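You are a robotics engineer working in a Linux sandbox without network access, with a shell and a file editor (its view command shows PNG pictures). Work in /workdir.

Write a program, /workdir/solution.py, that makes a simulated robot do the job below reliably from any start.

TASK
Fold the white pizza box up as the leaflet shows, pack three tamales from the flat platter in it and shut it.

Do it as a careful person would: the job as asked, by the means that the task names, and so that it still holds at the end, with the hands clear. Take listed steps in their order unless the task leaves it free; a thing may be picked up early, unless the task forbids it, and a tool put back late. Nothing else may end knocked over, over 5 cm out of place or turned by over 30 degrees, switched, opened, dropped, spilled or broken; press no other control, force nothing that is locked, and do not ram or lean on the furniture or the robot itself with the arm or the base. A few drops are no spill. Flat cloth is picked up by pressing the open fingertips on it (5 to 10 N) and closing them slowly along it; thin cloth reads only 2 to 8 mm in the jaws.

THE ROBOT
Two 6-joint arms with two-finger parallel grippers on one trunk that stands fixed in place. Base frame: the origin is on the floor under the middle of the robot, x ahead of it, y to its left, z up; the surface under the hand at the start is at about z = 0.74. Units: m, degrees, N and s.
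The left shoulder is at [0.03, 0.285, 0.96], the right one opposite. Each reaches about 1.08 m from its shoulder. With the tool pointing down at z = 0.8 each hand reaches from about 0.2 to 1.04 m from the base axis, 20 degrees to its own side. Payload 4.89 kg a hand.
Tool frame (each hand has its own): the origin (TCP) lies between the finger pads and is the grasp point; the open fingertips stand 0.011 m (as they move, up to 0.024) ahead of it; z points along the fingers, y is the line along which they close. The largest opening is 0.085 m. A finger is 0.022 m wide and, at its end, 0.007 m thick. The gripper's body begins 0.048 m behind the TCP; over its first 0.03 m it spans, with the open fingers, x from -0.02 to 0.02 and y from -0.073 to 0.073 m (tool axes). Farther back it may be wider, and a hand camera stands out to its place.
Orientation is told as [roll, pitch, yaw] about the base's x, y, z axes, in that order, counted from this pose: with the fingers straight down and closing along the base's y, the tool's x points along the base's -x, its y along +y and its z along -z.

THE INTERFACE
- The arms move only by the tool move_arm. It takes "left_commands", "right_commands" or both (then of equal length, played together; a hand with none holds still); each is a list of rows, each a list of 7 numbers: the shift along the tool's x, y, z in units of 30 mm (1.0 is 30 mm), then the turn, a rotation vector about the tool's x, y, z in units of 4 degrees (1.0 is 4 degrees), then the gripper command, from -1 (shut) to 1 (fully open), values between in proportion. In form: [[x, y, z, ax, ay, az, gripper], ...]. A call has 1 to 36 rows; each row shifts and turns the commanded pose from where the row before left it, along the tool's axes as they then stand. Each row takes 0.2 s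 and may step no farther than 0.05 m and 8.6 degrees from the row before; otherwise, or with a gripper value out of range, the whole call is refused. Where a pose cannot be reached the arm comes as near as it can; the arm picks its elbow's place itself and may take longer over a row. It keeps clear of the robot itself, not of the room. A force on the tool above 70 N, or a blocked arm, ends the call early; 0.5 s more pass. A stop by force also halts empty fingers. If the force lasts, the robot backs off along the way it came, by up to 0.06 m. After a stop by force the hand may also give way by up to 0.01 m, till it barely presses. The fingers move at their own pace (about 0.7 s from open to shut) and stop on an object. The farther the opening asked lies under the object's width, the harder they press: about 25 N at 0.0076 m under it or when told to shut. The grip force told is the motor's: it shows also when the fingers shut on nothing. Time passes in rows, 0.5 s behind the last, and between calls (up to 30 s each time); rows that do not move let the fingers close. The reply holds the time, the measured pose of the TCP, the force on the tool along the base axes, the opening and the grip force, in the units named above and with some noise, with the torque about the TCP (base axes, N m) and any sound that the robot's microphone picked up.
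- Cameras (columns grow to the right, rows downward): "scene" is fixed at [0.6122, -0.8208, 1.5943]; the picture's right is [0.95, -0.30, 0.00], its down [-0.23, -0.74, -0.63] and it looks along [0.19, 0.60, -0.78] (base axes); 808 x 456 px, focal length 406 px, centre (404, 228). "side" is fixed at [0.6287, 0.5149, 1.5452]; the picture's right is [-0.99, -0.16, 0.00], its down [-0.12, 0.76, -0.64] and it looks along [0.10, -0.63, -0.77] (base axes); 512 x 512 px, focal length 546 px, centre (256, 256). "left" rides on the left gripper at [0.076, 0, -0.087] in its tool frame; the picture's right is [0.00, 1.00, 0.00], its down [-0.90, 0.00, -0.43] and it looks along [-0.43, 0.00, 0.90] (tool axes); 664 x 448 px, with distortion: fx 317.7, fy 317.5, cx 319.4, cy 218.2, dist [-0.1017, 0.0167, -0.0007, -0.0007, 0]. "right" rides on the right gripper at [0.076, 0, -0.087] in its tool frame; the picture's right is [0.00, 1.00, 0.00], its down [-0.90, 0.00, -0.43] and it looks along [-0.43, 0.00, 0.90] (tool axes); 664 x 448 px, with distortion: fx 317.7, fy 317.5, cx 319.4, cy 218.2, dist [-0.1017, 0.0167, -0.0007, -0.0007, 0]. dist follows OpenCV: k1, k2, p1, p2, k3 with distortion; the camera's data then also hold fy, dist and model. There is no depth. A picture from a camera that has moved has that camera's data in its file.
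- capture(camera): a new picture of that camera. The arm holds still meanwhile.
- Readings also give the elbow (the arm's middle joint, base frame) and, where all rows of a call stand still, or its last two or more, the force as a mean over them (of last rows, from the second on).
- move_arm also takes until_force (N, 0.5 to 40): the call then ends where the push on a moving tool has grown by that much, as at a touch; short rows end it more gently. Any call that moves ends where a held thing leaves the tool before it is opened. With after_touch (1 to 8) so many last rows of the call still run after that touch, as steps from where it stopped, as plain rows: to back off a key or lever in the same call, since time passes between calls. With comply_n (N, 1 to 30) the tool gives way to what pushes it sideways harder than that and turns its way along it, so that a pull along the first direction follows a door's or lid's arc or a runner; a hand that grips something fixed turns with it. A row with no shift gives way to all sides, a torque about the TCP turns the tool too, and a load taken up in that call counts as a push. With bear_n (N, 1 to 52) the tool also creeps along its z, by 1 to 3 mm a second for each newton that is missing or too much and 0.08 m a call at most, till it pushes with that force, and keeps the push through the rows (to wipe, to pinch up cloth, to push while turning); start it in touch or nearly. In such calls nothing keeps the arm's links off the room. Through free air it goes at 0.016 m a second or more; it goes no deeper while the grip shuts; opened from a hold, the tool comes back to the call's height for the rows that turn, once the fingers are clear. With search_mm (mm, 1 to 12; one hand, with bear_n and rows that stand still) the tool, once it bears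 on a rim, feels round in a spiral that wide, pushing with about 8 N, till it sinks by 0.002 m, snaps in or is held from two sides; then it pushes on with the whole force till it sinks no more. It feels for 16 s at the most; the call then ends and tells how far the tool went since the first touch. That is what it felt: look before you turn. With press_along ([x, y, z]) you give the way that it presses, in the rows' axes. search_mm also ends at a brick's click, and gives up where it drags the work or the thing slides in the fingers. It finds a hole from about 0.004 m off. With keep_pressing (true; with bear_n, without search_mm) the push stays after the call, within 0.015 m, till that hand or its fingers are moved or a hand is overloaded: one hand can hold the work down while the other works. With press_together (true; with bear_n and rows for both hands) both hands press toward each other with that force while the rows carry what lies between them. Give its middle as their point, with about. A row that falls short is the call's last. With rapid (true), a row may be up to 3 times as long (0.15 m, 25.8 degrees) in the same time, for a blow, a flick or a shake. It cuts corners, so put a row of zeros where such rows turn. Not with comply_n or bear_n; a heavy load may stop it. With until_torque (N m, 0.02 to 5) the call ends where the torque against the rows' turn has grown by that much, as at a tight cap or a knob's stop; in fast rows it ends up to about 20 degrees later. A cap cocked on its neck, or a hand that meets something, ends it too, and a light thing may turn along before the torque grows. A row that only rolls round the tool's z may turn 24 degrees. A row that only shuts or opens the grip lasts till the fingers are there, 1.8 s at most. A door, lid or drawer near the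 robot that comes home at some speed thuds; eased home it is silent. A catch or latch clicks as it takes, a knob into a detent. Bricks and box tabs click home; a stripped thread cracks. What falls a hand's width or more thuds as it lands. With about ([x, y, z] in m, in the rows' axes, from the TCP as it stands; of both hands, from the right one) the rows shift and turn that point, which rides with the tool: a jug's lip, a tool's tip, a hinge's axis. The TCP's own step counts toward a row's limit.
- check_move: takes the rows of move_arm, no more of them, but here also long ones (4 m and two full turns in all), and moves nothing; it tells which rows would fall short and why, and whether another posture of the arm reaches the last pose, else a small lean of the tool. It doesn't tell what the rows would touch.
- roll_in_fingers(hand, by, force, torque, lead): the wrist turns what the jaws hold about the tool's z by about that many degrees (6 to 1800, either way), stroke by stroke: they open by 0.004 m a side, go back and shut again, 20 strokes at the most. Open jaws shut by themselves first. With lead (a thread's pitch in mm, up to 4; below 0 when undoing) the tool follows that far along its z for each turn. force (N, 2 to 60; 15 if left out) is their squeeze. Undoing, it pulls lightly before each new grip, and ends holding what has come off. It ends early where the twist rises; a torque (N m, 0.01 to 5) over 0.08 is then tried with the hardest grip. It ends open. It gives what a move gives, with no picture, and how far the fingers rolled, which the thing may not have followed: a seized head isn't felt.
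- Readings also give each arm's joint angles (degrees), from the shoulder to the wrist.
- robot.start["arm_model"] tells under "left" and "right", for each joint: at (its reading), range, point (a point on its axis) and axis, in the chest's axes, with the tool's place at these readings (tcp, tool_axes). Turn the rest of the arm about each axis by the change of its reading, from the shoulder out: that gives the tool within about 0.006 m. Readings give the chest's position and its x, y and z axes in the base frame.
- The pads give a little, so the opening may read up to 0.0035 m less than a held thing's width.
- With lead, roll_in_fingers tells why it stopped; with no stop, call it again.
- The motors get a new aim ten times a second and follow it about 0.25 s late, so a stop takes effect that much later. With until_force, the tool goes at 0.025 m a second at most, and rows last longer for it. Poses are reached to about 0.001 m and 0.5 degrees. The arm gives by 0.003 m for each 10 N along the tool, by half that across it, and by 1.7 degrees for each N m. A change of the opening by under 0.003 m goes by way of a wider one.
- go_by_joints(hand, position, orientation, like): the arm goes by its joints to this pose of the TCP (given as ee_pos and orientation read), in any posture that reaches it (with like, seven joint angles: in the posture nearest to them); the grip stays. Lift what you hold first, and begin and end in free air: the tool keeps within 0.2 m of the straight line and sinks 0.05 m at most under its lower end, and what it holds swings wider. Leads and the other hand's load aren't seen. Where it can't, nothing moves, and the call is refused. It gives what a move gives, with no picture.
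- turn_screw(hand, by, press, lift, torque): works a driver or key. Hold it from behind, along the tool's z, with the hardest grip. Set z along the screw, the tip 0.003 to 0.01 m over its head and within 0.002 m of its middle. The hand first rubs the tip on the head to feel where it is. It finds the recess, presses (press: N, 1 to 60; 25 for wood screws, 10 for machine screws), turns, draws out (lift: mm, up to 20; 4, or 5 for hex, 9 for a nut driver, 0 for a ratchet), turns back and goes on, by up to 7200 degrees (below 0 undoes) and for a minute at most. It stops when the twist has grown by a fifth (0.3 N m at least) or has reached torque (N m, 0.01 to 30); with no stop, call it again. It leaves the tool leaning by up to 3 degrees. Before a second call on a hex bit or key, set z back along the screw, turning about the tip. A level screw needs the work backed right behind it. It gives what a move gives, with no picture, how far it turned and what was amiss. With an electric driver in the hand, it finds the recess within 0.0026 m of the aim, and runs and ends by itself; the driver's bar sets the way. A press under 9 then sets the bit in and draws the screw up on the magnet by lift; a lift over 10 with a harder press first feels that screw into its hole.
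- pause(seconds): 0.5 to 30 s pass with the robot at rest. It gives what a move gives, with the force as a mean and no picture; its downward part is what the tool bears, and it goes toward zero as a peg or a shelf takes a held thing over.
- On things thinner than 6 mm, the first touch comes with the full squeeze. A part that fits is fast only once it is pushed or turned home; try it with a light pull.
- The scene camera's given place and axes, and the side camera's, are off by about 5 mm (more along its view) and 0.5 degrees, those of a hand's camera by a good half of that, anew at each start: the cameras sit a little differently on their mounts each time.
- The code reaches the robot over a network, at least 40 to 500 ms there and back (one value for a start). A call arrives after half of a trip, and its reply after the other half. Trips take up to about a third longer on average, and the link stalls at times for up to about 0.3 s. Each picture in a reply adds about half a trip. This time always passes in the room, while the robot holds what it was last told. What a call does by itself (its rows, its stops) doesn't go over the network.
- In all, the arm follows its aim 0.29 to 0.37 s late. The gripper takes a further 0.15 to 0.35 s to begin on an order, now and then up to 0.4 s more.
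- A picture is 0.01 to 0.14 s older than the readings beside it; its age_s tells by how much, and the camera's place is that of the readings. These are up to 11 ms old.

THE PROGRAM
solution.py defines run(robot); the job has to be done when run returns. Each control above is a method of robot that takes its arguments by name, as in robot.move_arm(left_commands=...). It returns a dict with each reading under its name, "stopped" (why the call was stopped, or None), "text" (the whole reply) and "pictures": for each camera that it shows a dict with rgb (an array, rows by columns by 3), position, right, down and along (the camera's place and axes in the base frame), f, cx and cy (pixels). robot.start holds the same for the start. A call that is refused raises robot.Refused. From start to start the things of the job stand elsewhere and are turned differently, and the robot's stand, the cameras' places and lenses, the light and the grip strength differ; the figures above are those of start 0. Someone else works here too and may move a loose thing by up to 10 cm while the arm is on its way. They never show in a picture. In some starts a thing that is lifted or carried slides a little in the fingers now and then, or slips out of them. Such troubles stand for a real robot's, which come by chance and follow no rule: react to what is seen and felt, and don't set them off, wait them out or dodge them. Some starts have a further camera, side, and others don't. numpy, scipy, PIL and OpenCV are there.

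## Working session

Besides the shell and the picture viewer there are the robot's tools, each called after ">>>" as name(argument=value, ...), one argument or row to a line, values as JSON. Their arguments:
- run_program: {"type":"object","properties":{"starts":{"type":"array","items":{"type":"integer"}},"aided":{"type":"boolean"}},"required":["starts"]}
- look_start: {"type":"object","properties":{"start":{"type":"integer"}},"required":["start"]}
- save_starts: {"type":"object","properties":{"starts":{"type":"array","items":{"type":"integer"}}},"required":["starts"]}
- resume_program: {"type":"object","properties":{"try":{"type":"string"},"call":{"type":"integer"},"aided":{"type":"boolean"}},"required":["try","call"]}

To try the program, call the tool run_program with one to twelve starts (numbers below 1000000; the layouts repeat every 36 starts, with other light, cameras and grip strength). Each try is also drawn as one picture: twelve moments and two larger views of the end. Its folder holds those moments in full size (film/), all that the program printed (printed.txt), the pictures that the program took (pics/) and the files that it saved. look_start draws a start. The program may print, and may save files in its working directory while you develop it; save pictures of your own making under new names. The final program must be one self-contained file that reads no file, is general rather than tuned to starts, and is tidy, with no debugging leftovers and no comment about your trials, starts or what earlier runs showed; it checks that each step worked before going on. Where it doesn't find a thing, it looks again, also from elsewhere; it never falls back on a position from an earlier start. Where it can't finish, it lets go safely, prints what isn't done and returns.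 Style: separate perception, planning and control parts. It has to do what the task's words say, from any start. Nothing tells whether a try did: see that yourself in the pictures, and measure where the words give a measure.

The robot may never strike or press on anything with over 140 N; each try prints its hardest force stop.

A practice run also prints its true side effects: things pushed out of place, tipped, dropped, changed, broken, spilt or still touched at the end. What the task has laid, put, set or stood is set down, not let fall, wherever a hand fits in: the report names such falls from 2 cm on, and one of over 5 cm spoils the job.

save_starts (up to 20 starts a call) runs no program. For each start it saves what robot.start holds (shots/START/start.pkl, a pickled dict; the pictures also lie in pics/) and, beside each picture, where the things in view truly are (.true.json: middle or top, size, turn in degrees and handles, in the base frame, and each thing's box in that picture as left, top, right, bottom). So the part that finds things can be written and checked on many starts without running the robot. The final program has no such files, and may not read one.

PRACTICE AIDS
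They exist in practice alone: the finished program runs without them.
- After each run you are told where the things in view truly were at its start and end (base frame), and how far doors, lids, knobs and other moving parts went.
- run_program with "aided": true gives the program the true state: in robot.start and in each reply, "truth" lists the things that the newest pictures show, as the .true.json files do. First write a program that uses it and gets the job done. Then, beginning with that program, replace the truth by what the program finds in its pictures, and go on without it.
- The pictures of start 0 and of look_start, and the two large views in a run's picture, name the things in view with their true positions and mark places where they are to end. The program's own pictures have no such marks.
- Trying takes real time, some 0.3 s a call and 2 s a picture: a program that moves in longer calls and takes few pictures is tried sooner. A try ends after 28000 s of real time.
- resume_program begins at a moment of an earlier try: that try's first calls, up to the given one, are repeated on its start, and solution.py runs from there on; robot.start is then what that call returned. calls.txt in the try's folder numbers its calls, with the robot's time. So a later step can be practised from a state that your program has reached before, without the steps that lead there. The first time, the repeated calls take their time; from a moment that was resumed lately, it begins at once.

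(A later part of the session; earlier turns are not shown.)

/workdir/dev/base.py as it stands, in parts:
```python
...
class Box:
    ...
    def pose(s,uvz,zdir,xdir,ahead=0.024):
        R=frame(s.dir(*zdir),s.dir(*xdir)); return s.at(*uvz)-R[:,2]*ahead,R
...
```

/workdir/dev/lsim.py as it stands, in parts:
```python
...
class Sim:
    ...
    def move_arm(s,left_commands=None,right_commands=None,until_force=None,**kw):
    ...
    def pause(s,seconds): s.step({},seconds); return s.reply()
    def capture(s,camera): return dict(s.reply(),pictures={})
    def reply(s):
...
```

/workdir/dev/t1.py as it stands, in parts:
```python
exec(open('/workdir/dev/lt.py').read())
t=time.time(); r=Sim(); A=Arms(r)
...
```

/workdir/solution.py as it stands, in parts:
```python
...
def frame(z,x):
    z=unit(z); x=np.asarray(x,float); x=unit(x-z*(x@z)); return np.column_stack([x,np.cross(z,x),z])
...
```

```bash
cd /workdir; mkdir -p src; cat > src/a_geometry.py <<'E'
"""Fold the pizza box, pack three tamales in it and shut it.

Parts: geometry, perception (hand cameras), planning (poses in the box's frame),
control (arm motion) and the job itself.  The box's frame is in mm: u across the
box, v from its front toward the lid, z up from the table.
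"""
import re

import cv2
import numpy as np
from scipy.spatial.transform import Rotation

# ======================================================================== geometry

HANDS = ("left", "right")
TOOL_DOWN = np.diag([-1.0, 1.0, -1.0])
UP = np.array([0.0, 0.0, 1.0])
MAX_OPENING = 85.0

CARD = 3.0
SIDE_HINGE, SIDE_WIDTH = 86.5, 53.2
END_HINGE, WALL = 91.6, 53.0
EAR_HINGE = 88.1
FRONT_LENGTH = 111.0
LID_HINGE, LID_LENGTH = 144.6, 172.9
WING_HINGE, WING_WIDTH = 82.0, 45.5
FLAP_HINGE, FLAP_WIDTH = 317.5, 45.0


class Trouble(Exception):
    """A step did not go as planned."""


def sind(a):
    return np.sin(np.radians(a))


def cosd(a):
    return np.cos(np.radians(a))


def wrap(a):
    return (a + 180.0) % 360.0 - 180.0


def unit(v):
    v = np.asarray(v, float)
    return v / np.linalg.norm(v)


def turn(axis, degrees):
    return Rotation.from_rotvec(unit(axis) * np.radians(degrees)).as_matrix()


def tool_axes(z, x):
    z = unit(z)
    x = unit(x - z * (x @ z))
    return np.column_stack([x, np.cross(z, x), z])


def tip_ahead(opening):
    """How far the fingertips stand ahead of the TCP (m) at an opening in mm."""
    return np.sqrt(0.0575 ** 2 - (opening / 2000 - 0.0055) ** 2) - 0.0335


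class Frame:
    """A level frame on the table, with coordinates in mm."""

    def __init__(self, origin, yaw):
        self.origin = np.array(origin, float)
        self.yaw = float(yaw)
        self.axes = turn(UP, yaw)

    def point(self, uvz):
        return self.origin + np.asarray(uvz, float) @ self.axes.T / 1000

    def local(self, xyz):
        return (np.asarray(xyz, float) - self.origin) @ self.axes * 1000

    def hand(self, u, v, z, lean=(0, 0), camera=(1, 0), opening=0.0):
        """Pose (TCP, axes, opening) with the middle of the fingertips at u, v, z.

        The hand leans toward `lean` (degrees along u and v), its camera stands toward `camera`.
        """
        along = np.array([-np.tan(np.radians(lean[0])), -np.tan(np.radians(lean[1])), -1.0])
        axes = tool_axes(self.axes @ along, self.axes @ np.array([*camera, 0.0]))
        return self.point((u, v, z)) - axes[:, 2] * tip_ahead(opening), axes, opening

E
cat > src/d_control.py <<'E'

# ========================================================================= control


class Arms:
    """Moves both hands through poses given in the base frame."""

    ROWS_PER_CALL = 36

    def __init__(self, robot):
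        self.robot = robot
        self.reading = robot.start
        self.aim = {h: (*self.measured(h), self.opening(h)) for h in HANDS}

    def measured(self, hand):
        axes = Rotation.from_euler("xyz", self.reading[hand + "_orientation"], degrees=True)
        return np.array(self.reading[hand + "_ee_pos"]), axes.as_matrix() @ TOOL_DOWN

    def opening(self, hand):
        return 1000 * self.reading[hand + "_opening"]

    def force(self, hand):
        return np.array(self.reading[hand + "_ft_force"])

    def adopt(self, hand):
        """Count further rows from where the hand really is."""
        self.aim[hand] = (*self.measured(hand), self.aim[hand][2])

    def wait(self, seconds):
        self.reading = self.robot.pause(seconds=seconds)

    def raised(self, hand, mm):
        position, axes, opening = self.aim[hand]
        return position + UP * mm / 1000, axes, opening

    def move(self, ways, step=45.0, free=(), **options):
        """Play the hands' lists of poses together, in rows of at most `step` mm.

        The hands named in `free` end in free air, so their aim is renewed from the readings.
        Returns whether a touch asked for with until_force ended the move.
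        """
        steps = step if isinstance(step, dict) else dict.fromkeys(ways, step)
        paths = {h: self._subdivide(h, poses, steps[h]) for h, poses in ways.items()}
        count = max(map(len, paths.values())) + (1 if free else 0)
        paths = {h: path + path[-1:] * (count - len(path)) for h, path in paths.items()}
        while count:
            part = {h: path[:self.ROWS_PER_CALL] for h, path in paths.items()}
            self.reading = self.robot.move_arm(
                **{h + "_commands": self._rows(h, path) for h, path in part.items()}, **options)
            self.aim.update({h: path[-1] for h, path in part.items()})
            self._check_reached(part)
            stopped = self.reading["stopped"]
            if stopped:
                for hand in part:
                    self.adopt(hand)
                if "until_force" in options and "limit" not in stopped:
                    return True
                raise Trouble(stopped)
            paths = {h: path[self.ROWS_PER_CALL:] for h, path in paths.items()}
            count = max(0, count - self.ROWS_PER_CALL)
        for hand in free:
            self.adopt(hand)
        return False

    def _check_reached(self, part):
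        short = [f"{key}: {text}" for key, text in self.reading.items()
                 if isinstance(text, str) and key != "text" and "short by" in text]
        if short:
            for hand in part:
                self.adopt(hand)
            raise Trouble(short[0])

    def _subdivide(self, hand, poses, step, step_degrees=8.4):
        position, axes, _ = self.aim[hand]
        path = []
        for goal, goal_axes, opening in poses:
            swing = Rotation.from_matrix(axes.T @ goal_axes).as_rotvec()
            count = int(np.ceil(max(0.5, 1000 * np.linalg.norm(goal - position) / step,
                                    np.degrees(np.linalg.norm(swing)) / step_degrees)))
            path += [(position + (goal - position) * t, axes @ Rotation.from_rotvec(swing * t).as_matrix(), opening)
                     for t in np.arange(1, count + 1) / count]
            position, axes = goal, goal_axes
        return path

    def _rows(self, hand, path):
        position, axes, _ = self.aim[hand]
        rows = []
        for goal, goal_axes, opening in path:
            shift = axes.T @ (goal - position) / 0.03
            swing = Rotation.from_matrix(axes.T @ goal_axes).as_rotvec(degrees=True) / 4
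            grip = np.clip(2 * opening / MAX_OPENING - 1, -1, 1)
            rows.append([float(x) for x in (*shift, *swing, grip)])
            position, axes = goal, goal_axes
        return rows

E
cat > dev/devkit.py <<'E'

SH={'right side':'RS','left side':'LS','right front ear':'RF','left front ear':'LF','right back ear':'RB','left back ear':'LB','front wall':'FW','wall top':'WT','inner wall':'IW','back wall':'BW','lid':'LID','right lid wing':'RW','left lid wing':'LW','lid flap':'FL'}
PIV={'right side':(86.5,0),'left side':(-86.5,0),'front wall':(0,-91.6),'back wall':(0,91.6)}
LOG=[]; NCALL=[0]; STATES={}; ECHO=False
def truebox(r):
    T={t['name'][16:]:t for t in r['truth'] if t['name'].startswith('white pizza box')}
    a=[(0,0)];b=[T['']['centre'][:2]]
    for n,uv in PIV.items():
        if n in T: a.append(uv); b.append(T[n]['pivot'][:2])
    a=np.array(a)/1000; b=np.array(b); y0=np.radians(T['']['yaw'])
    H=(a-a.mean(0)).T@(b-b.mean(0))+0.01*np.array([[np.cos(y0),np.sin(y0)],[0,0]])
    y=np.arctan2(H[0,1]-H[1,0],H[0,0]+H[1,1]); R=np.array([[np.cos(y),-np.sin(y)],[np.sin(y),np.cos(y)]])
    return Frame([*(b.mean(0)-R@a.mean(0)),0.74],np.degrees(y))
def angles(r): return {SH[t['name'][16:]]:t['now'] for t in r.get('truth',[]) if t['name'][16:] in SH}
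def log(*a):
    s=' '.join(map(str,a)); LOG.append(s)
    if ECHO: print(s)
    else: open('log.txt','a').write(s+'\n')
def tell(A,tag=''):
    r=A.reading; an=angles(r); o=[f'{k}={an[k]:.0f}' for k in SH.values() if k in an and abs(an[k])>1.5]
    b=[f"{t['centre'][0]*1000:.0f},{t['centre'][1]*1000:.0f},{t['yaw']:.0f}"+(f",t{t['tilt']}" if t['tilt'] else '') for t in r.get('truth',[]) if t['name']=='white pizza box']
    f=lambda h:','.join(f'{x:.0f}' if abs(x)>3 else f'{x:.1f}' for x in r[h+'_ft_force'])
    snd=[f'{k}:{v}' for k,v in r.items() if 'sound' in k or 'heard' in k or 'microphone' in k]
    log(f"#{NCALL[0]} {r['time_s']:.0f}s [{tag}]",*b,*o,'|L',f('left'),'|R',f('right'),*snd)
class Spy:
    def __init__(s,r): s._r=r; s.start=r.start; s.Refused=r.Refused
    def __getattr__(s,k):
        def f(**kw):
            r=getattr(s._r,k)(**kw); NCALL[0]+=1
            ex={a:b for a,b in r.items() if isinstance(b,(str,list)) and b and not a.startswith(('left_','right_','chest','text','truth','left joints','right joints'))}
            if ex: log(f'#{NCALL[0]}',ex)
            return r
        return f
_move=Arms.move; _adopt=Arms.adopt; RESID=[]
def _m(s,*a,**k):
    try: return _move(s,*a,**k)
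    finally:
        STATES[NCALL[0]]={h:(v[0].tolist(),v[1].tolist(),float(v[2])) for h,v in s.aim.items()}
        if not ECHO: open('states.txt','a').write(repr((NCALL[0],STATES[NCALL[0]]))+'\n')
def _a(s,h):
    p,R=s.measured(h)
    if not ECHO: open('resid.txt','a').write(f"{NCALL[0]} {h} {np.round((p-s.aim[h][0])*1000,1)} {np.round(Rotation.from_matrix(R@s.aim[h][1].T).as_rotvec(degrees=True),2)}\n")
    _adopt(s,h)
Arms.move=_m; Arms.adopt=_a
RESUME=None
def make_arms(robot):
    A=Arms(Spy(robot))
    if RESUME:
        NCALL[0]=RESUME[0]; A.aim={h:(np.array(v[0]),np.array(v[1]),v[2]) for h,v in RESUME[1].items()}
    return A
E
cat > mk.py <<'E'
#!/usr/bin/env python3
"""mk.py [try:call] files... -> solution.py"""
import sys,glob,py_compile
a=sys.argv[1:]; res=''
if ':' in a[0]:
    t,c=a.pop(0).split(':'); S={}
    for l in open(f'/workdir/runs/{t}/states.txt'): k,v=eval(l); S[k]=v
    k=max(k for k in S if k<=int(c)); res=f'\nRESUME={(int(c),S[k])!r}\n'
open('/workdir/solution.py','w').write(''.join(open(f).read() for f in a)+res); py_compile.compile('/workdir/solution.py',doraise=True)
E
chmod +x mk.py
cat > dev/kin.py <<'E'
import numpy as np
def slack(h,p,R):
    sg=1 if h=='left' else -1; W=p-R[:,2]*0.242-np.array([0.06,0.42*sg,0.96]); r=np.hypot(W[0],W[1])
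    a=np.arctan2(W[1],W[0])+sg*np.arcsin(0.1333/r); n=np.array([-np.sin(a),np.cos(a),0]); d=np.array([np.cos(a),np.sin(a),0])
    x=np.cross(n,R[:,2]); x/=np.linalg.norm(x); x*=np.sign(x@d); P=W-0.0997*x
    return 0.8172-np.hypot(P@d,P[2])
if __name__=='__main__':
    from scipy.spatial.transform import Rotation as Rot
    print(slack('left',np.array([0.8297, 0.0468, 1.0785]),Rot.from_euler('xyz',[0.3,-4.9,-89.9],degrees=True).as_matrix()@np.diag([-1,1,-1])))
    print(slack('left',np.array([0.7785, -0.0738, 1.052]),Rot.from_euler('xyz',[0.5,-5.3,-90],degrees=True).as_matrix()@np.diag([-1,1,-1])))
E
python3 dev/kin.py
```

```text
2.0374834510117346e-05
0.0006902656837144416
```

```bash
cd /workdir; cat > dev/job.py <<'E'

STIFF=1.65
def slack(h,pose):
    p,R=pose[:2]
    sg=1 if h=='left' else -1; W=p-R[:,2]*0.242-np.array([0.06,0.42*sg,0.96]); r=np.hypot(W[0],W[1])
    a=np.arctan2(W[1],W[0])+sg*np.arcsin(0.1333/r); n=np.array([-np.sin(a),np.cos(a),0]); d=np.array([np.cos(a),np.sin(a),0])
    x=np.cross(n,R[:,2]); x/=np.linalg.norm(x); x*=np.sign(x@d); P=W-0.0997*x
    return 1000*(0.8172-np.hypot(P@d,P[2]))
def reach_lean(B,h,make,lean=(0,0)):
    to=B.local([0.06,0.42 if h=='left' else -0.42,0.74])[:2]; to=unit(to-B.local(make(lean)[0][0])[:2])
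    for extra in range(0,31,3):
        l=np.array(lean)+to*extra
        if min(slack(h,p) for p in make(l))>10: return l
    raise Trouble('reach')
def low(B,u,v,z,lean,camera,opening=0.):
    """pose whose lowest fingertip corner is at height z"""
    R=B.hand(u,v,z,lean,camera)[1]
    return B.hand(u,v,z+11*abs(R[2,0])+(7+opening/2)*abs(R[2,1]),lean,camera,opening)
class Job:
    def __init__(s,A): s.A=A; s.see()
    def see(s):
        s.B=truebox(s.A.reading); s.near=1 if s.B.axes[0,0]<0 else -1; return s.B
    def at_end(s,e): return 'right' if e*s.near>0 else 'left'
    def go(s,h,*poses,step=45.,free=False,**kw): return s.A.move({h:list(poses)},step,(h,) if free else (),**kw)
    def holder(s,h,v,lean,u=0):
        B=s.B; e=np.sign(lean); l=reach_lean(B,h,lambda l:[low(B,u,v,z,l,(0,e)) for z in(80,-20)],(0,lean))
        return lambda z=None,force=0,du=0: low(B,u+du,v,CARD-force/STIFF if z is None else z,l,(0,e))
    def drag(s,c,yaw):
        A=s.A; B=s.see(); dy=wrap(yaw-B.yaw); m=s.near
        P=lambda B,z:{'left':low(B,0,-110*m,z,(10*m,-20*m),(m,0)),'right':low(B,0,110*m,z,(0,5*m),(m,0))}
        seq=lambda *Ps:{h:[p[h] for p in Ps] for h in HANDS}
        A.move(seq(P(B,70),P(B,15)),free=HANDS); A.move(seq(P(B,-3.5)),8); tell(A,'press')
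        n=int(max(np.linalg.norm(np.array(c)-B.origin[:2])/0.012,abs(dy)/3))+1
        Bs=[Frame(B.origin+(np.array([*c,0.74])-B.origin)*t,B.yaw+dy*t) for t in np.linspace(0,1,n+1)[1:]]
        A.move(seq(*[P(b,-3.5) for b in Bs+Bs[-1:]])); tell(A,'dragged')
        A.move(seq(P(Bs[-1],10),P(Bs[-1],80)),free=HANDS); tell(A,'up')
    def flank(s,side,first,hinge,width,vh,over,hold=5):
        A=s.A; B=s.see(); m=s.near; tip=min(32,width-15); rr=tip+2
        P=lambda u,z,dv=35: B.hand(side*(hinge+u+11),vh+m*dv,z,camera=(m,0))
        H=s.holder('left',vh,-28*m)
        if first: A.move({'left':[H(80),H(12)],'right':[P(width+7,80),P(width+7,12)]},free=HANDS)
        else: s.go('right',P(width+7,80),P(width+7,12),free=True)
        A.move({'left':[H(2),H(force=33)] if first else [H(force=33)],'right':[P(width+3.3,-0.2)]},{'left':8,'right':4}); tell(A,'down')
        r=width-7.5
        A.move({'left':[H(force=33,du=4*side)],'right':[P(r,0)]+[P(r*cosd(a),.5+r*sind(a)) for a in range(7,57,7)]},{'left':2,'right':7}); tell(A,'lift')
        A.move({'left':[H(force=20)],'right':[P(width-12,width-7,50),P(width+10,28,70),P(width+6,3,70)]},{'left':4,'right':25},free=('right',)); tell(A,'rel')
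        B=s.see()
        arc=lambda b:P(rr*cosd(b)+1.5*sind(b),1.5+rr*sind(b)-1.5*cosd(b),70)
        s.go('right',*[P(width*cosd(a)+1.5*sind(a),np.clip(width*sind(a)-15,3,tip),70) for a in range(20,91,10)],*[arc(b) for b in np.linspace(90,over,6)[1:]])
        A.wait(hold); tell(A,'held')
        s.go('right',arc(120),arc(100),P(24,40,70),P(34,80,70),free=True); tell(A,'rel')
        if not first: s.go('left',H(8),H(80),free=True)
    def sides(s):
        for i,side in enumerate((1,-1)): s.flank(side,i==0,SIDE_HINGE,SIDE_WIDTH,-35*s.near,144)
    def wings(s,over=144):
        for i,side in enumerate((1,-1)): s.flank(side,i==0,WING_HINGE,WING_WIDTH,238-35*s.near,over)
    def ear_path(s,side,e,peak,lean):
        out=[]; hu=86.5+35/np.tan(np.radians(78))
        for phi in list(np.arange(0,peak-8,20))+[peak]:
            n=np.array([cosd(phi),sind(phi)]); t=np.array([-sind(phi),cosd(phi)])
            c=np.array([hu,88.1])+t*42+n*(1.5+11*abs(n[0])+9*abs(n[1])+(22 if phi==0 else 0))
            out.append((side*c[0],e*c[1]))
        f=lambda c,z:s.B.hand(*(c-np.tan(np.radians(lean))*12),z,lean,(s.near,0))
        return [f(out[0],80),f(out[0],22)]+[f(c,22) for c in out]+[f(out[-1],80)]
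    def ears(s,e,peak=146):
        A=s.A; B=s.see(); push,hold=s.at_end(e),s.at_end(-e); H=s.holder(hold,-15*e,-24*e)
        for side in (1,-1):
            ws=s.ear_path(side,e,peak,reach_lean(B,push,lambda l:s.ear_path(side,e,peak,np.array(l))))
            if side==1:
                A.move({hold:[H(80)],push:ws[:1]},free=HANDS); s.go(hold,H(10),H(force=14),step=25)
            s.go(push,*ws[:-1],*ws[-2:-1]*5,step=30); tell(A,'ear')
            s.go(push,ws[-1],free=True); tell(A,'rel')
        s.go(hold,H(8),H(80),free=True)
    def front_up(s):
        A=s.A; B=s.see(); L=FRONT_LENGTH; push,hold=s.at_end(-1),s.at_end(1); H=s.holder(hold,15,24)
        P=lambda d,z: B.hand(0,-(91.6+d+11),z,camera=(0,-1))
        A.move({push:[P(L+7,80),P(L+7,12)],hold:[H(80),H(12)]},free=HANDS)
        A.move({push:[P(L+3,-.2)],hold:[H(2),H(force=28)]},{push:4,hold:8}); tell(A,'down')
        r=L-6
        s.go(push,P(r,0),*[P(r*cosd(a),.5+r*sind(a)) for a in (3,6,10,15,20,26,32,38,44,50,56,62)],step=12); tell(A,'lift')
        s.go(push,P(L-25,L*0.8),P(L+12,60),step=30,free=True); tell(A,'rel')
E
cat > dev/e7.py <<'E'
def run(robot):
    A=make_arms(robot); J=Job(A)
    J.drag((0.675,-0.205),180); J.sides(); J.ears(1); J.ears(-1); J.front_up()
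    B=J.see(); L=111; w=45; back=w/2+7
    def F(v,z,a,side,w=w): return B.hand(0,v-side*cosd(a),z-side*sind(a),(0,-a),(1,0),w)
    J.go('left',F(-91.6-L-8,60,0,back),F(-91.6-L-6,12,0,back),free=True)
    J.go('left',*[F(-91.6-L*cosd(a)-2,L*sind(a)-15,0,back) for a in range(16,91,8)],F(-93,100,0,back),step=30); tell(A,'up')
    for v,z in ((-83,100),(-73,98),(-63,94),(-54,88),(-47,79),(-43,68),(-43,58)):
        J.go('left',F(v,z,min(30,(v+93)*0.7),back),step=30); tell(A,f'roll{v},{z}')
    robot.capture(camera='scene'); robot.capture(camera='side'); robot.capture(camera='left'); robot.capture(camera='right')
E
cat > dev/lt.py <<'E'
import sys,time,pickle; sys.path.insert(0,'/workdir/dev')
from lsim import Sim
for _f in ('src/a_geometry.py','src/d_control.py','dev/devkit.py','dev/job.py'): exec(open('/workdir/'+_f).read())
ECHO=True
def save(r,A,n): r.aim_saved=A.aim; r.save(f'/workdir/dev/{n}.pkl')
def load(n):
    r=pickle.load(open(f'/workdir/dev/{n}.pkl','rb')); r.start=r.reply(); r.hits={}; r.frames=[]; r.every=None; A=make_arms(r); A.aim=r.aim_saved
    return r,A,Job(A)
E
cat > dev/t2.py <<'E'
exec(open('/workdir/dev/lt.py').read()); exec(open('/workdir/dev/e7.py').read())
r=Sim(c=(0.751,-0.257),yaw=-171,edge=0.574); run(r); print(r.hits)
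E
python3 dev/t2.py | cut -c1-150; ./mk.py src/a_geometry.py src/d_control.py dev/devkit.py dev/job.py dev/e7.py
```

```text
#2 4s [press] 751,-257,-171 |L -0.0,0.8,10 |R 0.0,-0.3,11
#3 7s [dragged] 678,-208,-179 |L 2.4,-1.9,10 |R 4,-2.3,11
#4 8s [up] 678,-207,-179 |L 0.0,0.0,0.0 |R 0.0,0.0,0.0
#6 13s [down] 678,-207,-179 |L -0.0,0.1,33 |R 0.0,0.0,0.0
#7 16s [lift] 678,-207,-179 RS=58 |L 12,0.5,33 |R -10,-0.8,8
#8 18s [rel] 679,-207,-179 RS=25 |L 0.6,0.1,20 |R 0.0,0.0,0.0
#10 26s [held] 683,-207,-178 RS=126 RF=-5 RB=-5 |L 3,0.8,20 |R -12,-1.0,10
#11 27s [rel] 683,-207,-178 RS=76 |L 3,0.8,20 |R 0.0,0.0,0.0
#13 31s [down] 683,-207,-178 RS=74 |L -9,0.2,33 |R 0.4,-0.0,1.0
#14 34s [lift] 683,-207,-178 RS=74 LS=56 |L -18,-0.2,33 |R 13,-0.0,12
#15 36s [rel] 684,-207,-178 RS=73 LS=23 |L -1.3,0.2,20 |R 0.0,0.0,0.0
#17 44s [held] 680,-207,-178 RS=73 LS=126 LF=-5 LB=-5 |L -3,0.5,20 |R 11,-0.1,10
#18 46s [rel] 680,-207,-178 RS=72 LS=76 |L -2.9,0.5,20 |R 0.0,0.0,0.0
#22 55s [ear] 680,-207,-178 RS=73 LS=73 RB=146 |L 0.0,-0.0,14 |R 0.4,-1.3,0.3
#23 56s [rel] 680,-207,-178 RS=69 LS=73 RB=81 |L 0.0,-0.0,14 |R 0.0,0.0,0.0
#24 61s [ear] 680,-207,-178 RS=70 LS=73 RB=81 LB=146 |L -0.0,-0.0,14 |R -0.3,-1.3,0.3
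#25 62s [rel] 680,-207,-178 RS=71 LS=69 RB=81 LB=82 |L -0.0,-0.0,14 |R 0.0,0.0,0.0
#29 72s [ear] 680,-207,-179 RS=73 LS=71 RF=146 RB=80 LB=81 |L 0.3,1.3,0.3 |R 0.0,-0.0,14
#30 73s [rel] 680,-207,-179 RS=69 LS=71 RF=81 RB=80 LB=81 |L 0.0,0.0,0.0 |R 0.0,-0.0,14
#31 79s [ear] 680,-207,-178 RS=71 LS=73 RF=81 LF=145 RB=80 LB=81 |L -0.4,1.3,0.3 |R -0.0,-0.0,14
#32 80s [rel] 680,-207,-178 RS=71 LS=69 RF=81 LF=81 RB=80 LB=81 |L 0.0,0.0,0.0 |R -0.0,-0.0,14
#35 86s [down] 680,-207,-178 RS=72 LS=71 RF=81 LF=81 RB=80 LB=80 |L -0.0,0.4,1.1 |R 0.0,0.0,28
#36 89s [lift] 680,-209,-178 RS=72 LS=71 RF=81 LF=80 RB=80 LB=80 FW=46 WT=18 IW=12 |L -0.5,5,4 |R 0.1,-2.5,28
#37 91s [rel] 680,-209,-178 RS=72 LS=72 RF=80 LF=80 RB=80 LB=80 FW=17 WT=2 |L 0.0,0.0,0.0 |R 0.1,-2.4,28
#39 97s [up] 680,-209,-178 RS=72 LS=72 RF=88 LF=88 RB=80 LB=80 FW=86 WT=9 IW=5 |L -0.1,1.8,-0.5 |R 0.1,-2.2,28
#40 98s [roll-83,100] 680,-209,-178 RS=72 LS=72 RF=91 LF=92 RB=80 LB=80 FW=90 WT=10 IW=6 |L -0.1,2.0,-0.3 |R 0.1,-2.2,28
#41 99s [roll-73,98] 680,-209,-178 RS=72 LS=72 RF=98 LF=98 RB=80 LB=80 FW=93 WT=12 IW=7 |L -0.1,2.5,0.2 |R 0.1,-2.2,28
#42 99s [roll-63,94] 680,-209,-178 RS=72 LS=72 RF=112 LF=112 RB=80 LB=80 FW=97 WT=14 IW=9 |L -0.2,3,1.8 |R 0.1,-2.1,28
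#43 100s [roll-54,88] 680,-209,-178 RS=68 LS=68 RF=117 LF=117 RB=80 LB=80 FW=101 WT=17 IW=11 |L -0.2,1.3,6 |R 0.1,-2.2,28
#44 101s [roll-47,79] 680,-209,-178 RS=67 LS=67 RF=121 LF=121 RB=80 LB=80 FW=102 WT=27 IW=14 |L -0.1,0.5,7 |R 0.1,-2.2,28
#45 102s [roll-43,68] 680,-209,-178 RS=71 LS=71 RF=127 LF=127 RB=80 LB=80 FW=100 WT=46 IW=13 |L -0.1,-0.9,9 |R 0.1,-2.1,28
#46 103s [roll-43,58] 680,-209,-178 RS=76 LS=76 RF=134 LF=134 RB=80 LB=80 FW=97 WT=60 IW=13 |L -0.0,-1.2,14 |R 0.1,-2.0,28
{('right_backa', 'right back ear0'): np.float64(3.1), ('right_backa', 'left back ear0'): np.float64(3.6), ('left_backb', 'right front ear0'): np.float
```

>>> run_program(
  starts=[0],
  aided=true,
)

```text
start 0: the program ran to its end; ended at 112 s after 50 calls; force stops 0; side effects: tamale box is still touched; tamale box inner is still touched; picture: runs/014_start0/film.png
truly, at the start (base frame, m): white pizza box middle [0.751, -0.257, 0.741], turned -171.0 degrees; tamale middle [0.725, 0.111, 0.759], turned 137.0 degrees; white pizza box inside top [0.751, -0.258, 0.743], turned -171.0 degrees; tamale middle [0.835, 0.214, 0.759], turned 136.0 degrees; tamale middle [0.78, 0.162, 0.759], turned 131.0 degrees; white pizza box right side middle [0.639, -0.274, 0.741], turned to 0.0 degrees (shut 90.0, open 0.0); white pizza box right back ear middle [0.657, -0.39, 0.741], turned to 0.0 degrees (shut 90.0, open 0.0); white pizza box right front ear middle [0.621, -0.158, 0.741], turned to -0.0 degrees (shut 90.0, open 0.0); flat platter middle [0.78, 0.162, 0.744], turned 133.0 degrees; white pizza box back wall middle [0.769, -0.373, 0.741], turned to -0.0 degrees (shut 90.0, open 0.0); white pizza box front wall middle [0.733, -0.14, 0.741], turned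 to -0.0 degrees (shut 90.0, open 0.0); white pizza box right lid wing middle [0.685, -0.504, 0.741], turned to 0.0 degrees (shut 90.0, open 0.0); white pizza box wall top middle [0.728, -0.11, 0.741], turned to -0.0 degrees (shut 90.0, open 0.0); white pizza box inner wall middle [0.724, -0.081, 0.741], turned to -0.0 degrees (shut 90.0, open 0.0); white pizza box lid middle [0.786, -0.485, 0.741], turned to 0.0 degrees (shut 90.0, open 0.0); white pizza box left side middle [0.863, -0.239, 0.741], turned to 0.0 degrees (shut 90.0, open 0.0)
truly, at the end (base frame, m): white pizza box middle [0.699, -0.219, 0.741], turned -175.0 degrees; tamale middle [0.725, 0.111, 0.759], turned 137.0 degrees; white pizza box inside top [0.699, -0.22, 0.743], turned -175.0 degrees; tamale middle [0.835, 0.214, 0.759], turned 136.0 degrees; tamale middle [0.78, 0.162, 0.759], turned 131.0 degrees; white pizza box wall top middle [0.693, -0.137, 0.796], turned to 47.2 degrees (shut 90.0, open 0.0); white pizza box inner wall middle [0.695, -0.166, 0.804], turned to 22.5 degrees (shut 90.0, open 0.0); white pizza box front wall middle [0.692, -0.131, 0.768], turned to 97.7 degrees (shut 90.0, open 0.0); white pizza box left front ear middle [0.764, -0.143, 0.773], turned to 126.7 degrees (shut 90.0, open 0.0); white pizza box right front ear middle [0.623, -0.154, 0.773], turned to 126.9 degrees (shut 90.0, open 0.0); white pizza box left back ear middle [0.773, -0.307, 0.775], turned to 78.1 degrees (shut 90.0, open 0.0); white pizza box right back ear middle [0.641, -0.317, 0.775], turned to 79.8 degrees (shut 90.0, open 0.0); white pizza box left side middle [0.793, -0.211, 0.767], turned to 74.4 degrees (shut 90.0, open 0.0); white pizza box back wall middle [0.709, -0.337, 0.741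], turned to 0.2 degrees (shut 90.0, open 0.0); white pizza box right side middle [0.606, -0.226, 0.767], turned to 74.4 degrees (shut 90.0, open 0.0); white pizza box lid middle [0.718, -0.449, 0.742], turned to -0.2 degrees (shut 90.0, open 0.0)
truly, parts that move: white pizza box right side turns from 90 (shut) to 0 (open) degrees: 0 at the start, 0 to 136.5 on the way, 74.4 at the end; white pizza box right back ear turns from 90 (shut) to 0 (open) degrees: 0 at the start, -3.9 to 150.3 on the way, 79.8 at the end; white pizza box right front ear turns from 90 (shut) to 0 (open) degrees: -0 at the start, -3.9 to 145.6 on the way, 126.9 at the end; white pizza box back wall turns from 90 (shut) to 0 (open) degrees: -0 at the start, -0 to 0.2 on the way, 0.2 at the end; white pizza box front wall turns from 90 (shut) to 0 (open) degrees: -0 at the start, -0.1 to 97.9 on the way, 97.7 at the end; white pizza box right lid wing turns from 90 (shut) to 0 (open) degrees: 0 at the start, 0 to 0.1 on the way, 0.1 at the end; white pizza box wall top turns from 90 (shut) to 0 (open) degrees: -0 at the start, -0 to 48 on the way, 47.2 at the end; white pizza box inner wall turns from 90 (shut) to 0 (open) degrees: -0 at the start, -0 to 22.5 on the way, 22.5 at the end
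```

```bash
cd /workdir; d=$(ls -d runs/* | sort -V | tail -1); cat $d/log.txt | cut -c1-220; cat $d/resid.txt | head -40
```

```text
#2 5s [press] 751,-257,-171 |L 2.0,-3,6 |R 0.2,0.2,10
#3 7s [dragged] 695,-218,-176 |L 1.9,-1.4,9 |R 4,-3.0,12
#4 9s [up] 694,-217,-176 |L -0.3,-0.4,-0.6 |R 0.9,0.3,-0.6
#6 15s [down] 694,-217,-176 |L -10,4,32 |R 0.6,0.6,-0.4
#7 17s [lift] 695,-218,-176 RS=55 |L 4,2.6,28 |R -11,-5,8
#8 19s [rel] 695,-218,-176 RS=24 |L -1.8,3,17 |R 0.3,-0.1,-0.2
#10 28s [held] 697,-218,-175 RS=136 RF=-4 RB=-4 |L 1.5,0.8,17 |R -4,0.4,7
#11 30s [rel] 697,-218,-175 RS=79 |L 0.3,3,17 |R 0.1,0.0,0.4
#13 34s [down] 697,-218,-175 RS=79 |L -11,7,33 |R -0.7,0.3,-0.1
#14 37s [lift] 698,-219,-175 RS=79 LS=55 |L -15,5,34 |R 10,1.0,8
#15 39s [rel] 698,-219,-175 RS=79 LS=24 |L -0.3,0.1,16 |R -0.3,0.2,0.4
#17 48s [held] 697,-219,-176 RS=79 LS=136 LF=-2 LB=-2 |L -0.8,-0.6,18 |R 2.9,0.6,6
#18 50s [rel] 697,-219,-176 RS=79 LS=79 |L -1.1,-0.8,16 |R -0.4,-0.2,0.9
#22 59s [ear] 697,-218,-176 RS=75 LS=79 RB=150 |L -0.6,0.4,12 |R 0.9,0.0,0.1
#23 61s [rel] 697,-218,-176 RS=71 LS=79 RB=80 |L -0.7,1.6,13 |R 0.3,-0.5,-0.4
#24 66s [ear] 698,-218,-176 RS=71 LS=76 RB=80 LB=147 |L -0.2,1.5,12 |R -0.5,0.1,1.0
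#25 67s [rel] 698,-218,-176 RS=71 LS=71 RB=80 LB=78 |L -1.6,0.4,12 |R 0.0,-0.6,0.0
#29 79s [ear] 698,-218,-176 RS=77 LS=71 RF=146 RB=80 LB=78 |L 0.0,0.2,1.0 |R -6,1.2,21
#30 80s [rel] 698,-218,-176 RS=71 LS=71 RF=77 RB=80 LB=78 |L -0.4,-1.2,0.9 |R -6,0.5,20
#31 85s [ear] 698,-218,-176 RS=71 LS=76 RF=77 LF=146 RB=80 LB=78 |L -1.0,-0.2,0.3 |R -5,0.8,20
#32 87s [rel] 698,-218,-176 RS=71 LS=71 RF=77 LF=78 RB=80 LB=78 |L -0.3,0.3,0.1 |R -5,-0.2,20
#35 94s [down] 698,-218,-176 RS=71 LS=71 RF=77 LF=78 RB=80 LB=78 |L -1.0,1.3,3 |R -12,-2.0,37
#36 97s [lift] 699,-219,-175 RS=71 LS=71 RF=77 LF=78 RB=80 LB=78 FW=45 WT=23 IW=13 |L 1.4,2.6,2.4 |R -9,-1.7,37
#37 99s [rel] 699,-219,-175 RS=71 LS=71 RF=77 LF=78 RB=80 LB=78 FW=16 WT=7 |L -0.1,-0.2,-0.2 |R -8,-0.4,38
#39 105s [up] 699,-219,-175 RS=71 LS=71 RF=87 LF=87 RB=80 LB=78 FW=84 WT=15 IW=6 |L 0.3,1.3,0.2 |R -8,-1.1,38
#40 106s [roll-83,100] 699,-219,-175 RS=71 LS=71 RF=91 LF=91 RB=80 LB=78 FW=89 WT=14 IW=5 |L -0.9,1.3,-0.8 |R -8,-1.9,37
#41 107s [roll-73,98] 699,-219,-175 RS=71 LS=71 RF=98 LF=98 RB=80 LB=78 FW=93 WT=15 IW=6 |L -0.5,1.9,0.6 |R -8,-2.2,38
#42 108s [roll-63,94] 699,-219,-175 RS=71 LS=71 RF=106 LF=106 RB=80 LB=78 FW=96 WT=19 IW=9 |L -0.4,1.2,1.5 |R -7,-1.6,38
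#43 109s [roll-54,88] 699,-219,-175 RS=70 LS=70 RF=111 LF=111 RB=80 LB=78 FW=97 WT=25 IW=12 |L 0.8,1.7,2.2 |R -8,-1.2,37
#44 110s [roll-47,79] 699,-219,-175 RS=70 LS=70 RF=115 LF=115 RB=80 LB=78 FW=97 WT=38 IW=14 |L 1.6,0.7,4 |R -7,-1.2,37
#45 111s [roll-43,68] 699,-219,-175 RS=73 LS=73 RF=123 LF=123 RB=80 LB=78 FW=98 WT=48 IW=14 |L -2.4,0.3,8 |R -7,-0.7,36
#46 112s [roll-43,58] 699,-219,-175 RS=74 LS=74 RF=126 LF=126 RB=80 LB=78 FW=98 WT=47 IW=21 |L -1.7,-0.9,17 |R -6,-1.3,36
1 left [ 1.2 -1.6  0.6] [-0.06  0.02  0.04]
1 right [ 0.8 -0.3 -2.4] [-0.08 -0.11  0.09]
4 left [-1.8  2.1 -1.5] [ 0.04  0.14 -0.24]
4 right [-1.6 -2.1  1.4] [0.2 0.2 0.1]
5 left [ 1.2  2.5 -1.2] [ 0.02 -0.26  0.51]
5 right [ 3.   2.6 -0.9] [-0.19 -0.11 -0.33]
8 right [-1.3 -0.3 -0. ] [ 0.11 -0.09  0.27]
11 right [ 2.  -3.1  0.3] [ 0.    0.   -0.28]
12 right [-3.7  3.9 -0. ] [-0.01  0.1  -0.16]
15 right [ 0.8 -1.6  1.1] [-0.01  0.1   0.34]
18 right [-0.1 -0.9  2.6] [-0.01  0.1  -0.02]
19 left [ 1.1 -4.1  1.8] [ 0.09  0.1  -0.31]
20 left [0.5 0.1 0.1] [-0.19 -0.11 -0.19]
20 right [ 1.2  2.5 -0.7] [ 0.01 -0.1  -0.03]
23 right [-1.2  0.1 -3.8] [ 0.01 -0.1  -0.03]
25 right [ 1.2  0.1 -1.6] [ 0.01 -0.1  -0.03]
26 left [-1.9  3.4  1.4] [0.09 0.1  0.23]
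27 left [ 0.5 -3.  -2.1] [ 0.01 -0.1  -0.09]
27 right [-1.  -0.1  2.3] [-0.11  0.17 -0.1 ]
30 left [-2.5  1.9  1.7] [-0.02  0.2  -0.09]
32 left [ 0.2 -1.1  0.8] [ 0.01 -0.1  -0.09]
33 right [ 0.3 -0.1  2.2] [ 0.   -0.   -0.09]
34 left [ 3.1  0.9 -1.8] [-0.2  -0.02  0.21]
34 right [-0.1  0.6 -2.7] [ 0.1   0.01 -0.09]
37 left [-2.  -1.6 -0.9] [ 0.19  0.11 -0.09]
38 left [0.4 2.  1.5] [ 0.12 -0.29  0.08]
```

```bash
cd /workdir && ls -la . dev src && cat src/a_geometry.py src/d_control.py
```

```text
.:
total 68
drwxr-xr-x  9 agent agent  4096 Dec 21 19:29 .
drwxr-xr-x 22 root  root   4096 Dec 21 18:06 ..
drwxr-xr-x  2 agent agent  4096 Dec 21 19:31 __pycache__
drwxr-xr-x  2 agent agent  4096 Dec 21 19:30 dev
-rwxr-xr-x  1 agent agent    88 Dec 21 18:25 last.sh
-rwxr-xr-x  1 agent agent   452 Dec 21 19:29 mk.py
-rwxr-xr-x  1 agent agent    95 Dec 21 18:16 mk.sh
drwxr-xr-x  2 agent agent  4096 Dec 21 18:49 pics
drwxr-xr-x 25 agent agent  4096 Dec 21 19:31 runs
drwxr-xr-x 38 agent agent  4096 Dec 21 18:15 shots
-rw-r--r--  1 agent agent 15512 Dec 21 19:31 solution.py
drwxr-xr-x  2 agent agent  4096 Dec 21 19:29 src
drwxr-xr-x  3 agent agent  4096 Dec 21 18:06 start0
-rw-r--r--  1 agent agent   807 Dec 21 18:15 summ.py

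dev:
total 4960
drwxr-xr-x 2 agent agent    4096 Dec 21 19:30 .
drwxr-xr-x 9 agent agent    4096 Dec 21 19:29 ..
-rw-r--r-- 1 agent agent    5567 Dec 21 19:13 base.py
-rw-r--r-- 1 agent agent    2923 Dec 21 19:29 devkit.py
-rw-r--r-- 1 agent agent     755 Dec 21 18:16 e1.py
-rw-r--r-- 1 agent agent    1824 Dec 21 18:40 e2.py
-rw-r--r-- 1 agent agent    2419 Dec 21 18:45 e3.py
-rw-r--r-- 1 agent agent     904 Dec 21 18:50 e4.py
-rw-r--r-- 1 agent agent     766 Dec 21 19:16 e5.py
-rw-r--r-- 1 agent agent     722 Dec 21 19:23 e6.py
-rw-r--r-- 1 agent agent     745 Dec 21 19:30 e7.py
-rw-r--r-- 1 agent agent    1986 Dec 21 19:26 edges.py
-rw-r--r-- 1 agent agent    1164 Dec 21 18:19 geo.py
-rw-r--r-- 1 agent agent    5320 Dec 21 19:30 job.py
-rw-r--r-- 1 agent agent     744 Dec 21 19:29 kin.py
-rw-r--r-- 1 agent agent    8747 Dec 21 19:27 layouts.pkl
-rw-r--r-- 1 agent agent   14713 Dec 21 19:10 lsim.py
-rw-r--r-- 1 agent agent     453 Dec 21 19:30 lt.py
-rw-r--r-- 1 agent agent     911 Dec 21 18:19 rect.py
-rw-r--r-- 1 agent agent  537963 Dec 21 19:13 s1.pkl
-rw-r--r-- 1 agent agent  912994 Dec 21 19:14 s2.pkl
-rw-r--r-- 1 agent agent 2946417 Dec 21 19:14 s3.pkl
-rw-r--r-- 1 agent agent  546627 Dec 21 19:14 s4.pkl
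-rw-r--r-- 1 agent agent    4427 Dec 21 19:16 steps.py
-rw-r--r-- 1 agent agent     372 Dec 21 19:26 sv.py
-rw-r--r-- 1 agent agent     433 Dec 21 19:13 t1.py
-rw-r--r-- 1 agent agent     148 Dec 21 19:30 t2.py

src:
total 16
drwxr-xr-x 2 agent agent 4096 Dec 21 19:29 .
drwxr-xr-x 9 agent agent 4096 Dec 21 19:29 ..
-rw-r--r-- 1 agent agent 2451 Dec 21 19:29 a_geometry.py
-rw-r--r-- 1 agent agent 4073 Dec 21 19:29 d_control.py
"""Fold the pizza box, pack three tamales in it and shut it.

Parts: geometry, perception (hand cameras), planning (poses in the box's frame),
control (arm motion) and the job itself.  The box's frame is in mm: u across the
box, v from its front toward the lid, z up from the table.
"""
import re

import cv2
import numpy as np
from scipy.spatial.transform import Rotation

# ======================================================================== geometry

HANDS = ("left", "right")
TOOL_DOWN = np.diag([-1.0, 1.0, -1.0])
UP = np.array([0.0, 0.0, 1.0])
MAX_OPENING = 85.0

CARD = 3.0
SIDE_HINGE, SIDE_WIDTH = 86.5, 53.2
END_HINGE, WALL = 91.6, 53.0
EAR_HINGE = 88.1
FRONT_LENGTH = 111.0
LID_HINGE, LID_LENGTH = 144.6, 172.9
WING_HINGE, WING_WIDTH = 82.0, 45.5
FLAP_HINGE, FLAP_WIDTH = 317.5, 45.0


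class Trouble(Exception):
    """A step did not go as planned."""


def sind(a):
    return np.sin(np.radians(a))


def cosd(a):
    return np.cos(np.radians(a))


def wrap(a):
    return (a + 180.0) % 360.0 - 180.0


def unit(v):
    v = np.asarray(v, float)
    return v / np.linalg.norm(v)


def turn(axis, degrees):
    return Rotation.from_rotvec(unit(axis) * np.radians(degrees)).as_matrix()


def tool_axes(z, x):
    z = unit(z)
    x = unit(x - z * (x @ z))
    return np.column_stack([x, np.cross(z, x), z])


def tip_ahead(opening):
    """How far the fingertips stand ahead of the TCP (m) at an opening in mm."""
    return np.sqrt(0.0575 ** 2 - (opening / 2000 - 0.0055) ** 2) - 0.0335


class Frame:
    """A level frame on the table, with coordinates in mm."""

    def __init__(self, origin, yaw):
        self.origin = np.array(origin, float)
        self.yaw = float(yaw)
        self.axes = turn(UP, yaw)

    def point(self, uvz):
        return self.origin + np.asarray(uvz, float) @ self.axes.T / 1000

    def local(self, xyz):
        return (np.asarray(xyz, float) - self.origin) @ self.axes * 1000

    def hand(self, u, v, z, lean=(0, 0), camera=(1, 0), opening=0.0):
        """Pose (TCP, axes, opening) with the middle of the fingertips at u, v, z.

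        The hand leans toward `lean` (degrees along u and v), its camera stands toward `camera`.
        """
        along = np.array([-np.tan(np.radians(lean[0])), -np.tan(np.radians(lean[1])), -1.0])
        axes = tool_axes(self.axes @ along, self.axes @ np.array([*camera, 0.0]))
        return self.point((u, v, z)) - axes[:, 2] * tip_ahead(opening), axes, opening


# ========================================================================= control


class Arms:
    """Moves both hands through poses given in the base frame."""

    ROWS_PER_CALL = 36

    def __init__(self, robot):
        self.robot = robot
        self.reading = robot.start
        self.aim = {h: (*self.measured(h), self.opening(h)) for h in HANDS}

    def measured(self, hand):
        axes = Rotation.from_euler("xyz", self.reading[hand + "_orientation"], degrees=True)
        return np.array(self.reading[hand + "_ee_pos"]), axes.as_matrix() @ TOOL_DOWN

    def opening(self, hand):
        return 1000 * self.reading[hand + "_opening"]

    def force(self, hand):
        return np.array(self.reading[hand + "_ft_force"])

    def adopt(self, hand):
        """Count further rows from where the hand really is."""
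        self.aim[hand] = (*self.measured(hand), self.aim[hand][2])

    def wait(self, seconds):
        self.reading = self.robot.pause(seconds=seconds)

    def raised(self, hand, mm):
        position, axes, opening = self.aim[hand]
        return position + UP * mm / 1000, axes, opening

    def move(self, ways, step=45.0, free=(), **options):
        """Play the hands' lists of poses together, in rows of at most `step` mm.

        The hands named in `free` end in free air, so their aim is renewed from the readings.
        Returns whether a touch asked for with until_force ended the move.
        """
        steps = step if isinstance(step, dict) else dict.fromkeys(ways, step)
        paths = {h: self._subdivide(h, poses, steps[h]) for h, poses in ways.items()}
        count = max(map(len, paths.values())) + (1 if free else 0)
        paths = {h: path + path[-1:] * (count - len(path)) for h, path in paths.items()}
        while count:
            part = {h: path[:self.ROWS_PER_CALL] for h, path in paths.items()}
            self.reading = self.robot.move_arm(
                **{h + "_commands": self._rows(h, path) for h, path in part.items()}, **options)
            self.aim.update({h: path[-1] for h, path in part.items()})
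            self._check_reached(part)
            stopped = self.reading["stopped"]
            if stopped:
                for hand in part:
                    self.adopt(hand)
                if "until_force" in options and "limit" not in stopped:
                    return True
                raise Trouble(stopped)
            paths = {h: path[self.ROWS_PER_CALL:] for h, path in paths.items()}
            count = max(0, count - self.ROWS_PER_CALL)
        for hand in free:
            self.adopt(hand)
        return False

    def _check_reached(self, part):
        short = [f"{key}: {text}" for key, text in self.reading.items()
                 if isinstance(text, str) and key != "text" and "short by" in text]
        if short:
            for hand in part:
                self.adopt(hand)
            raise Trouble(short[0])

    def _subdivide(self, hand, poses, step, step_degrees=8.4):
        position, axes, _ = self.aim[hand]
        path = []
        for goal, goal_axes, opening in poses:
            swing = Rotation.from_matrix(axes.T @ goal_axes).as_rotvec()
            count = int(np.ceil(max(0.5, 1000 * np.linalg.norm(goal - position) / step,
                                    np.degrees(np.linalg.norm(swing)) / step_degrees)))
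            path += [(position + (goal - position) * t, axes @ Rotation.from_rotvec(swing * t).as_matrix(), opening)
                     for t in np.arange(1, count + 1) / count]
            position, axes = goal, goal_axes
        return path

    def _rows(self, hand, path):
        position, axes, _ = self.aim[hand]
        rows = []
        for goal, goal_axes, opening in path:
            shift = axes.T @ (goal - position) / 0.03
            swing = Rotation.from_matrix(axes.T @ goal_axes).as_rotvec(degrees=True) / 4
            grip = np.clip(2 * opening / MAX_OPENING - 1, -1, 1)
            rows.append([float(x) for x in (*shift, *swing, grip)])
            position, axes = goal, goal_axes
        return rows
```

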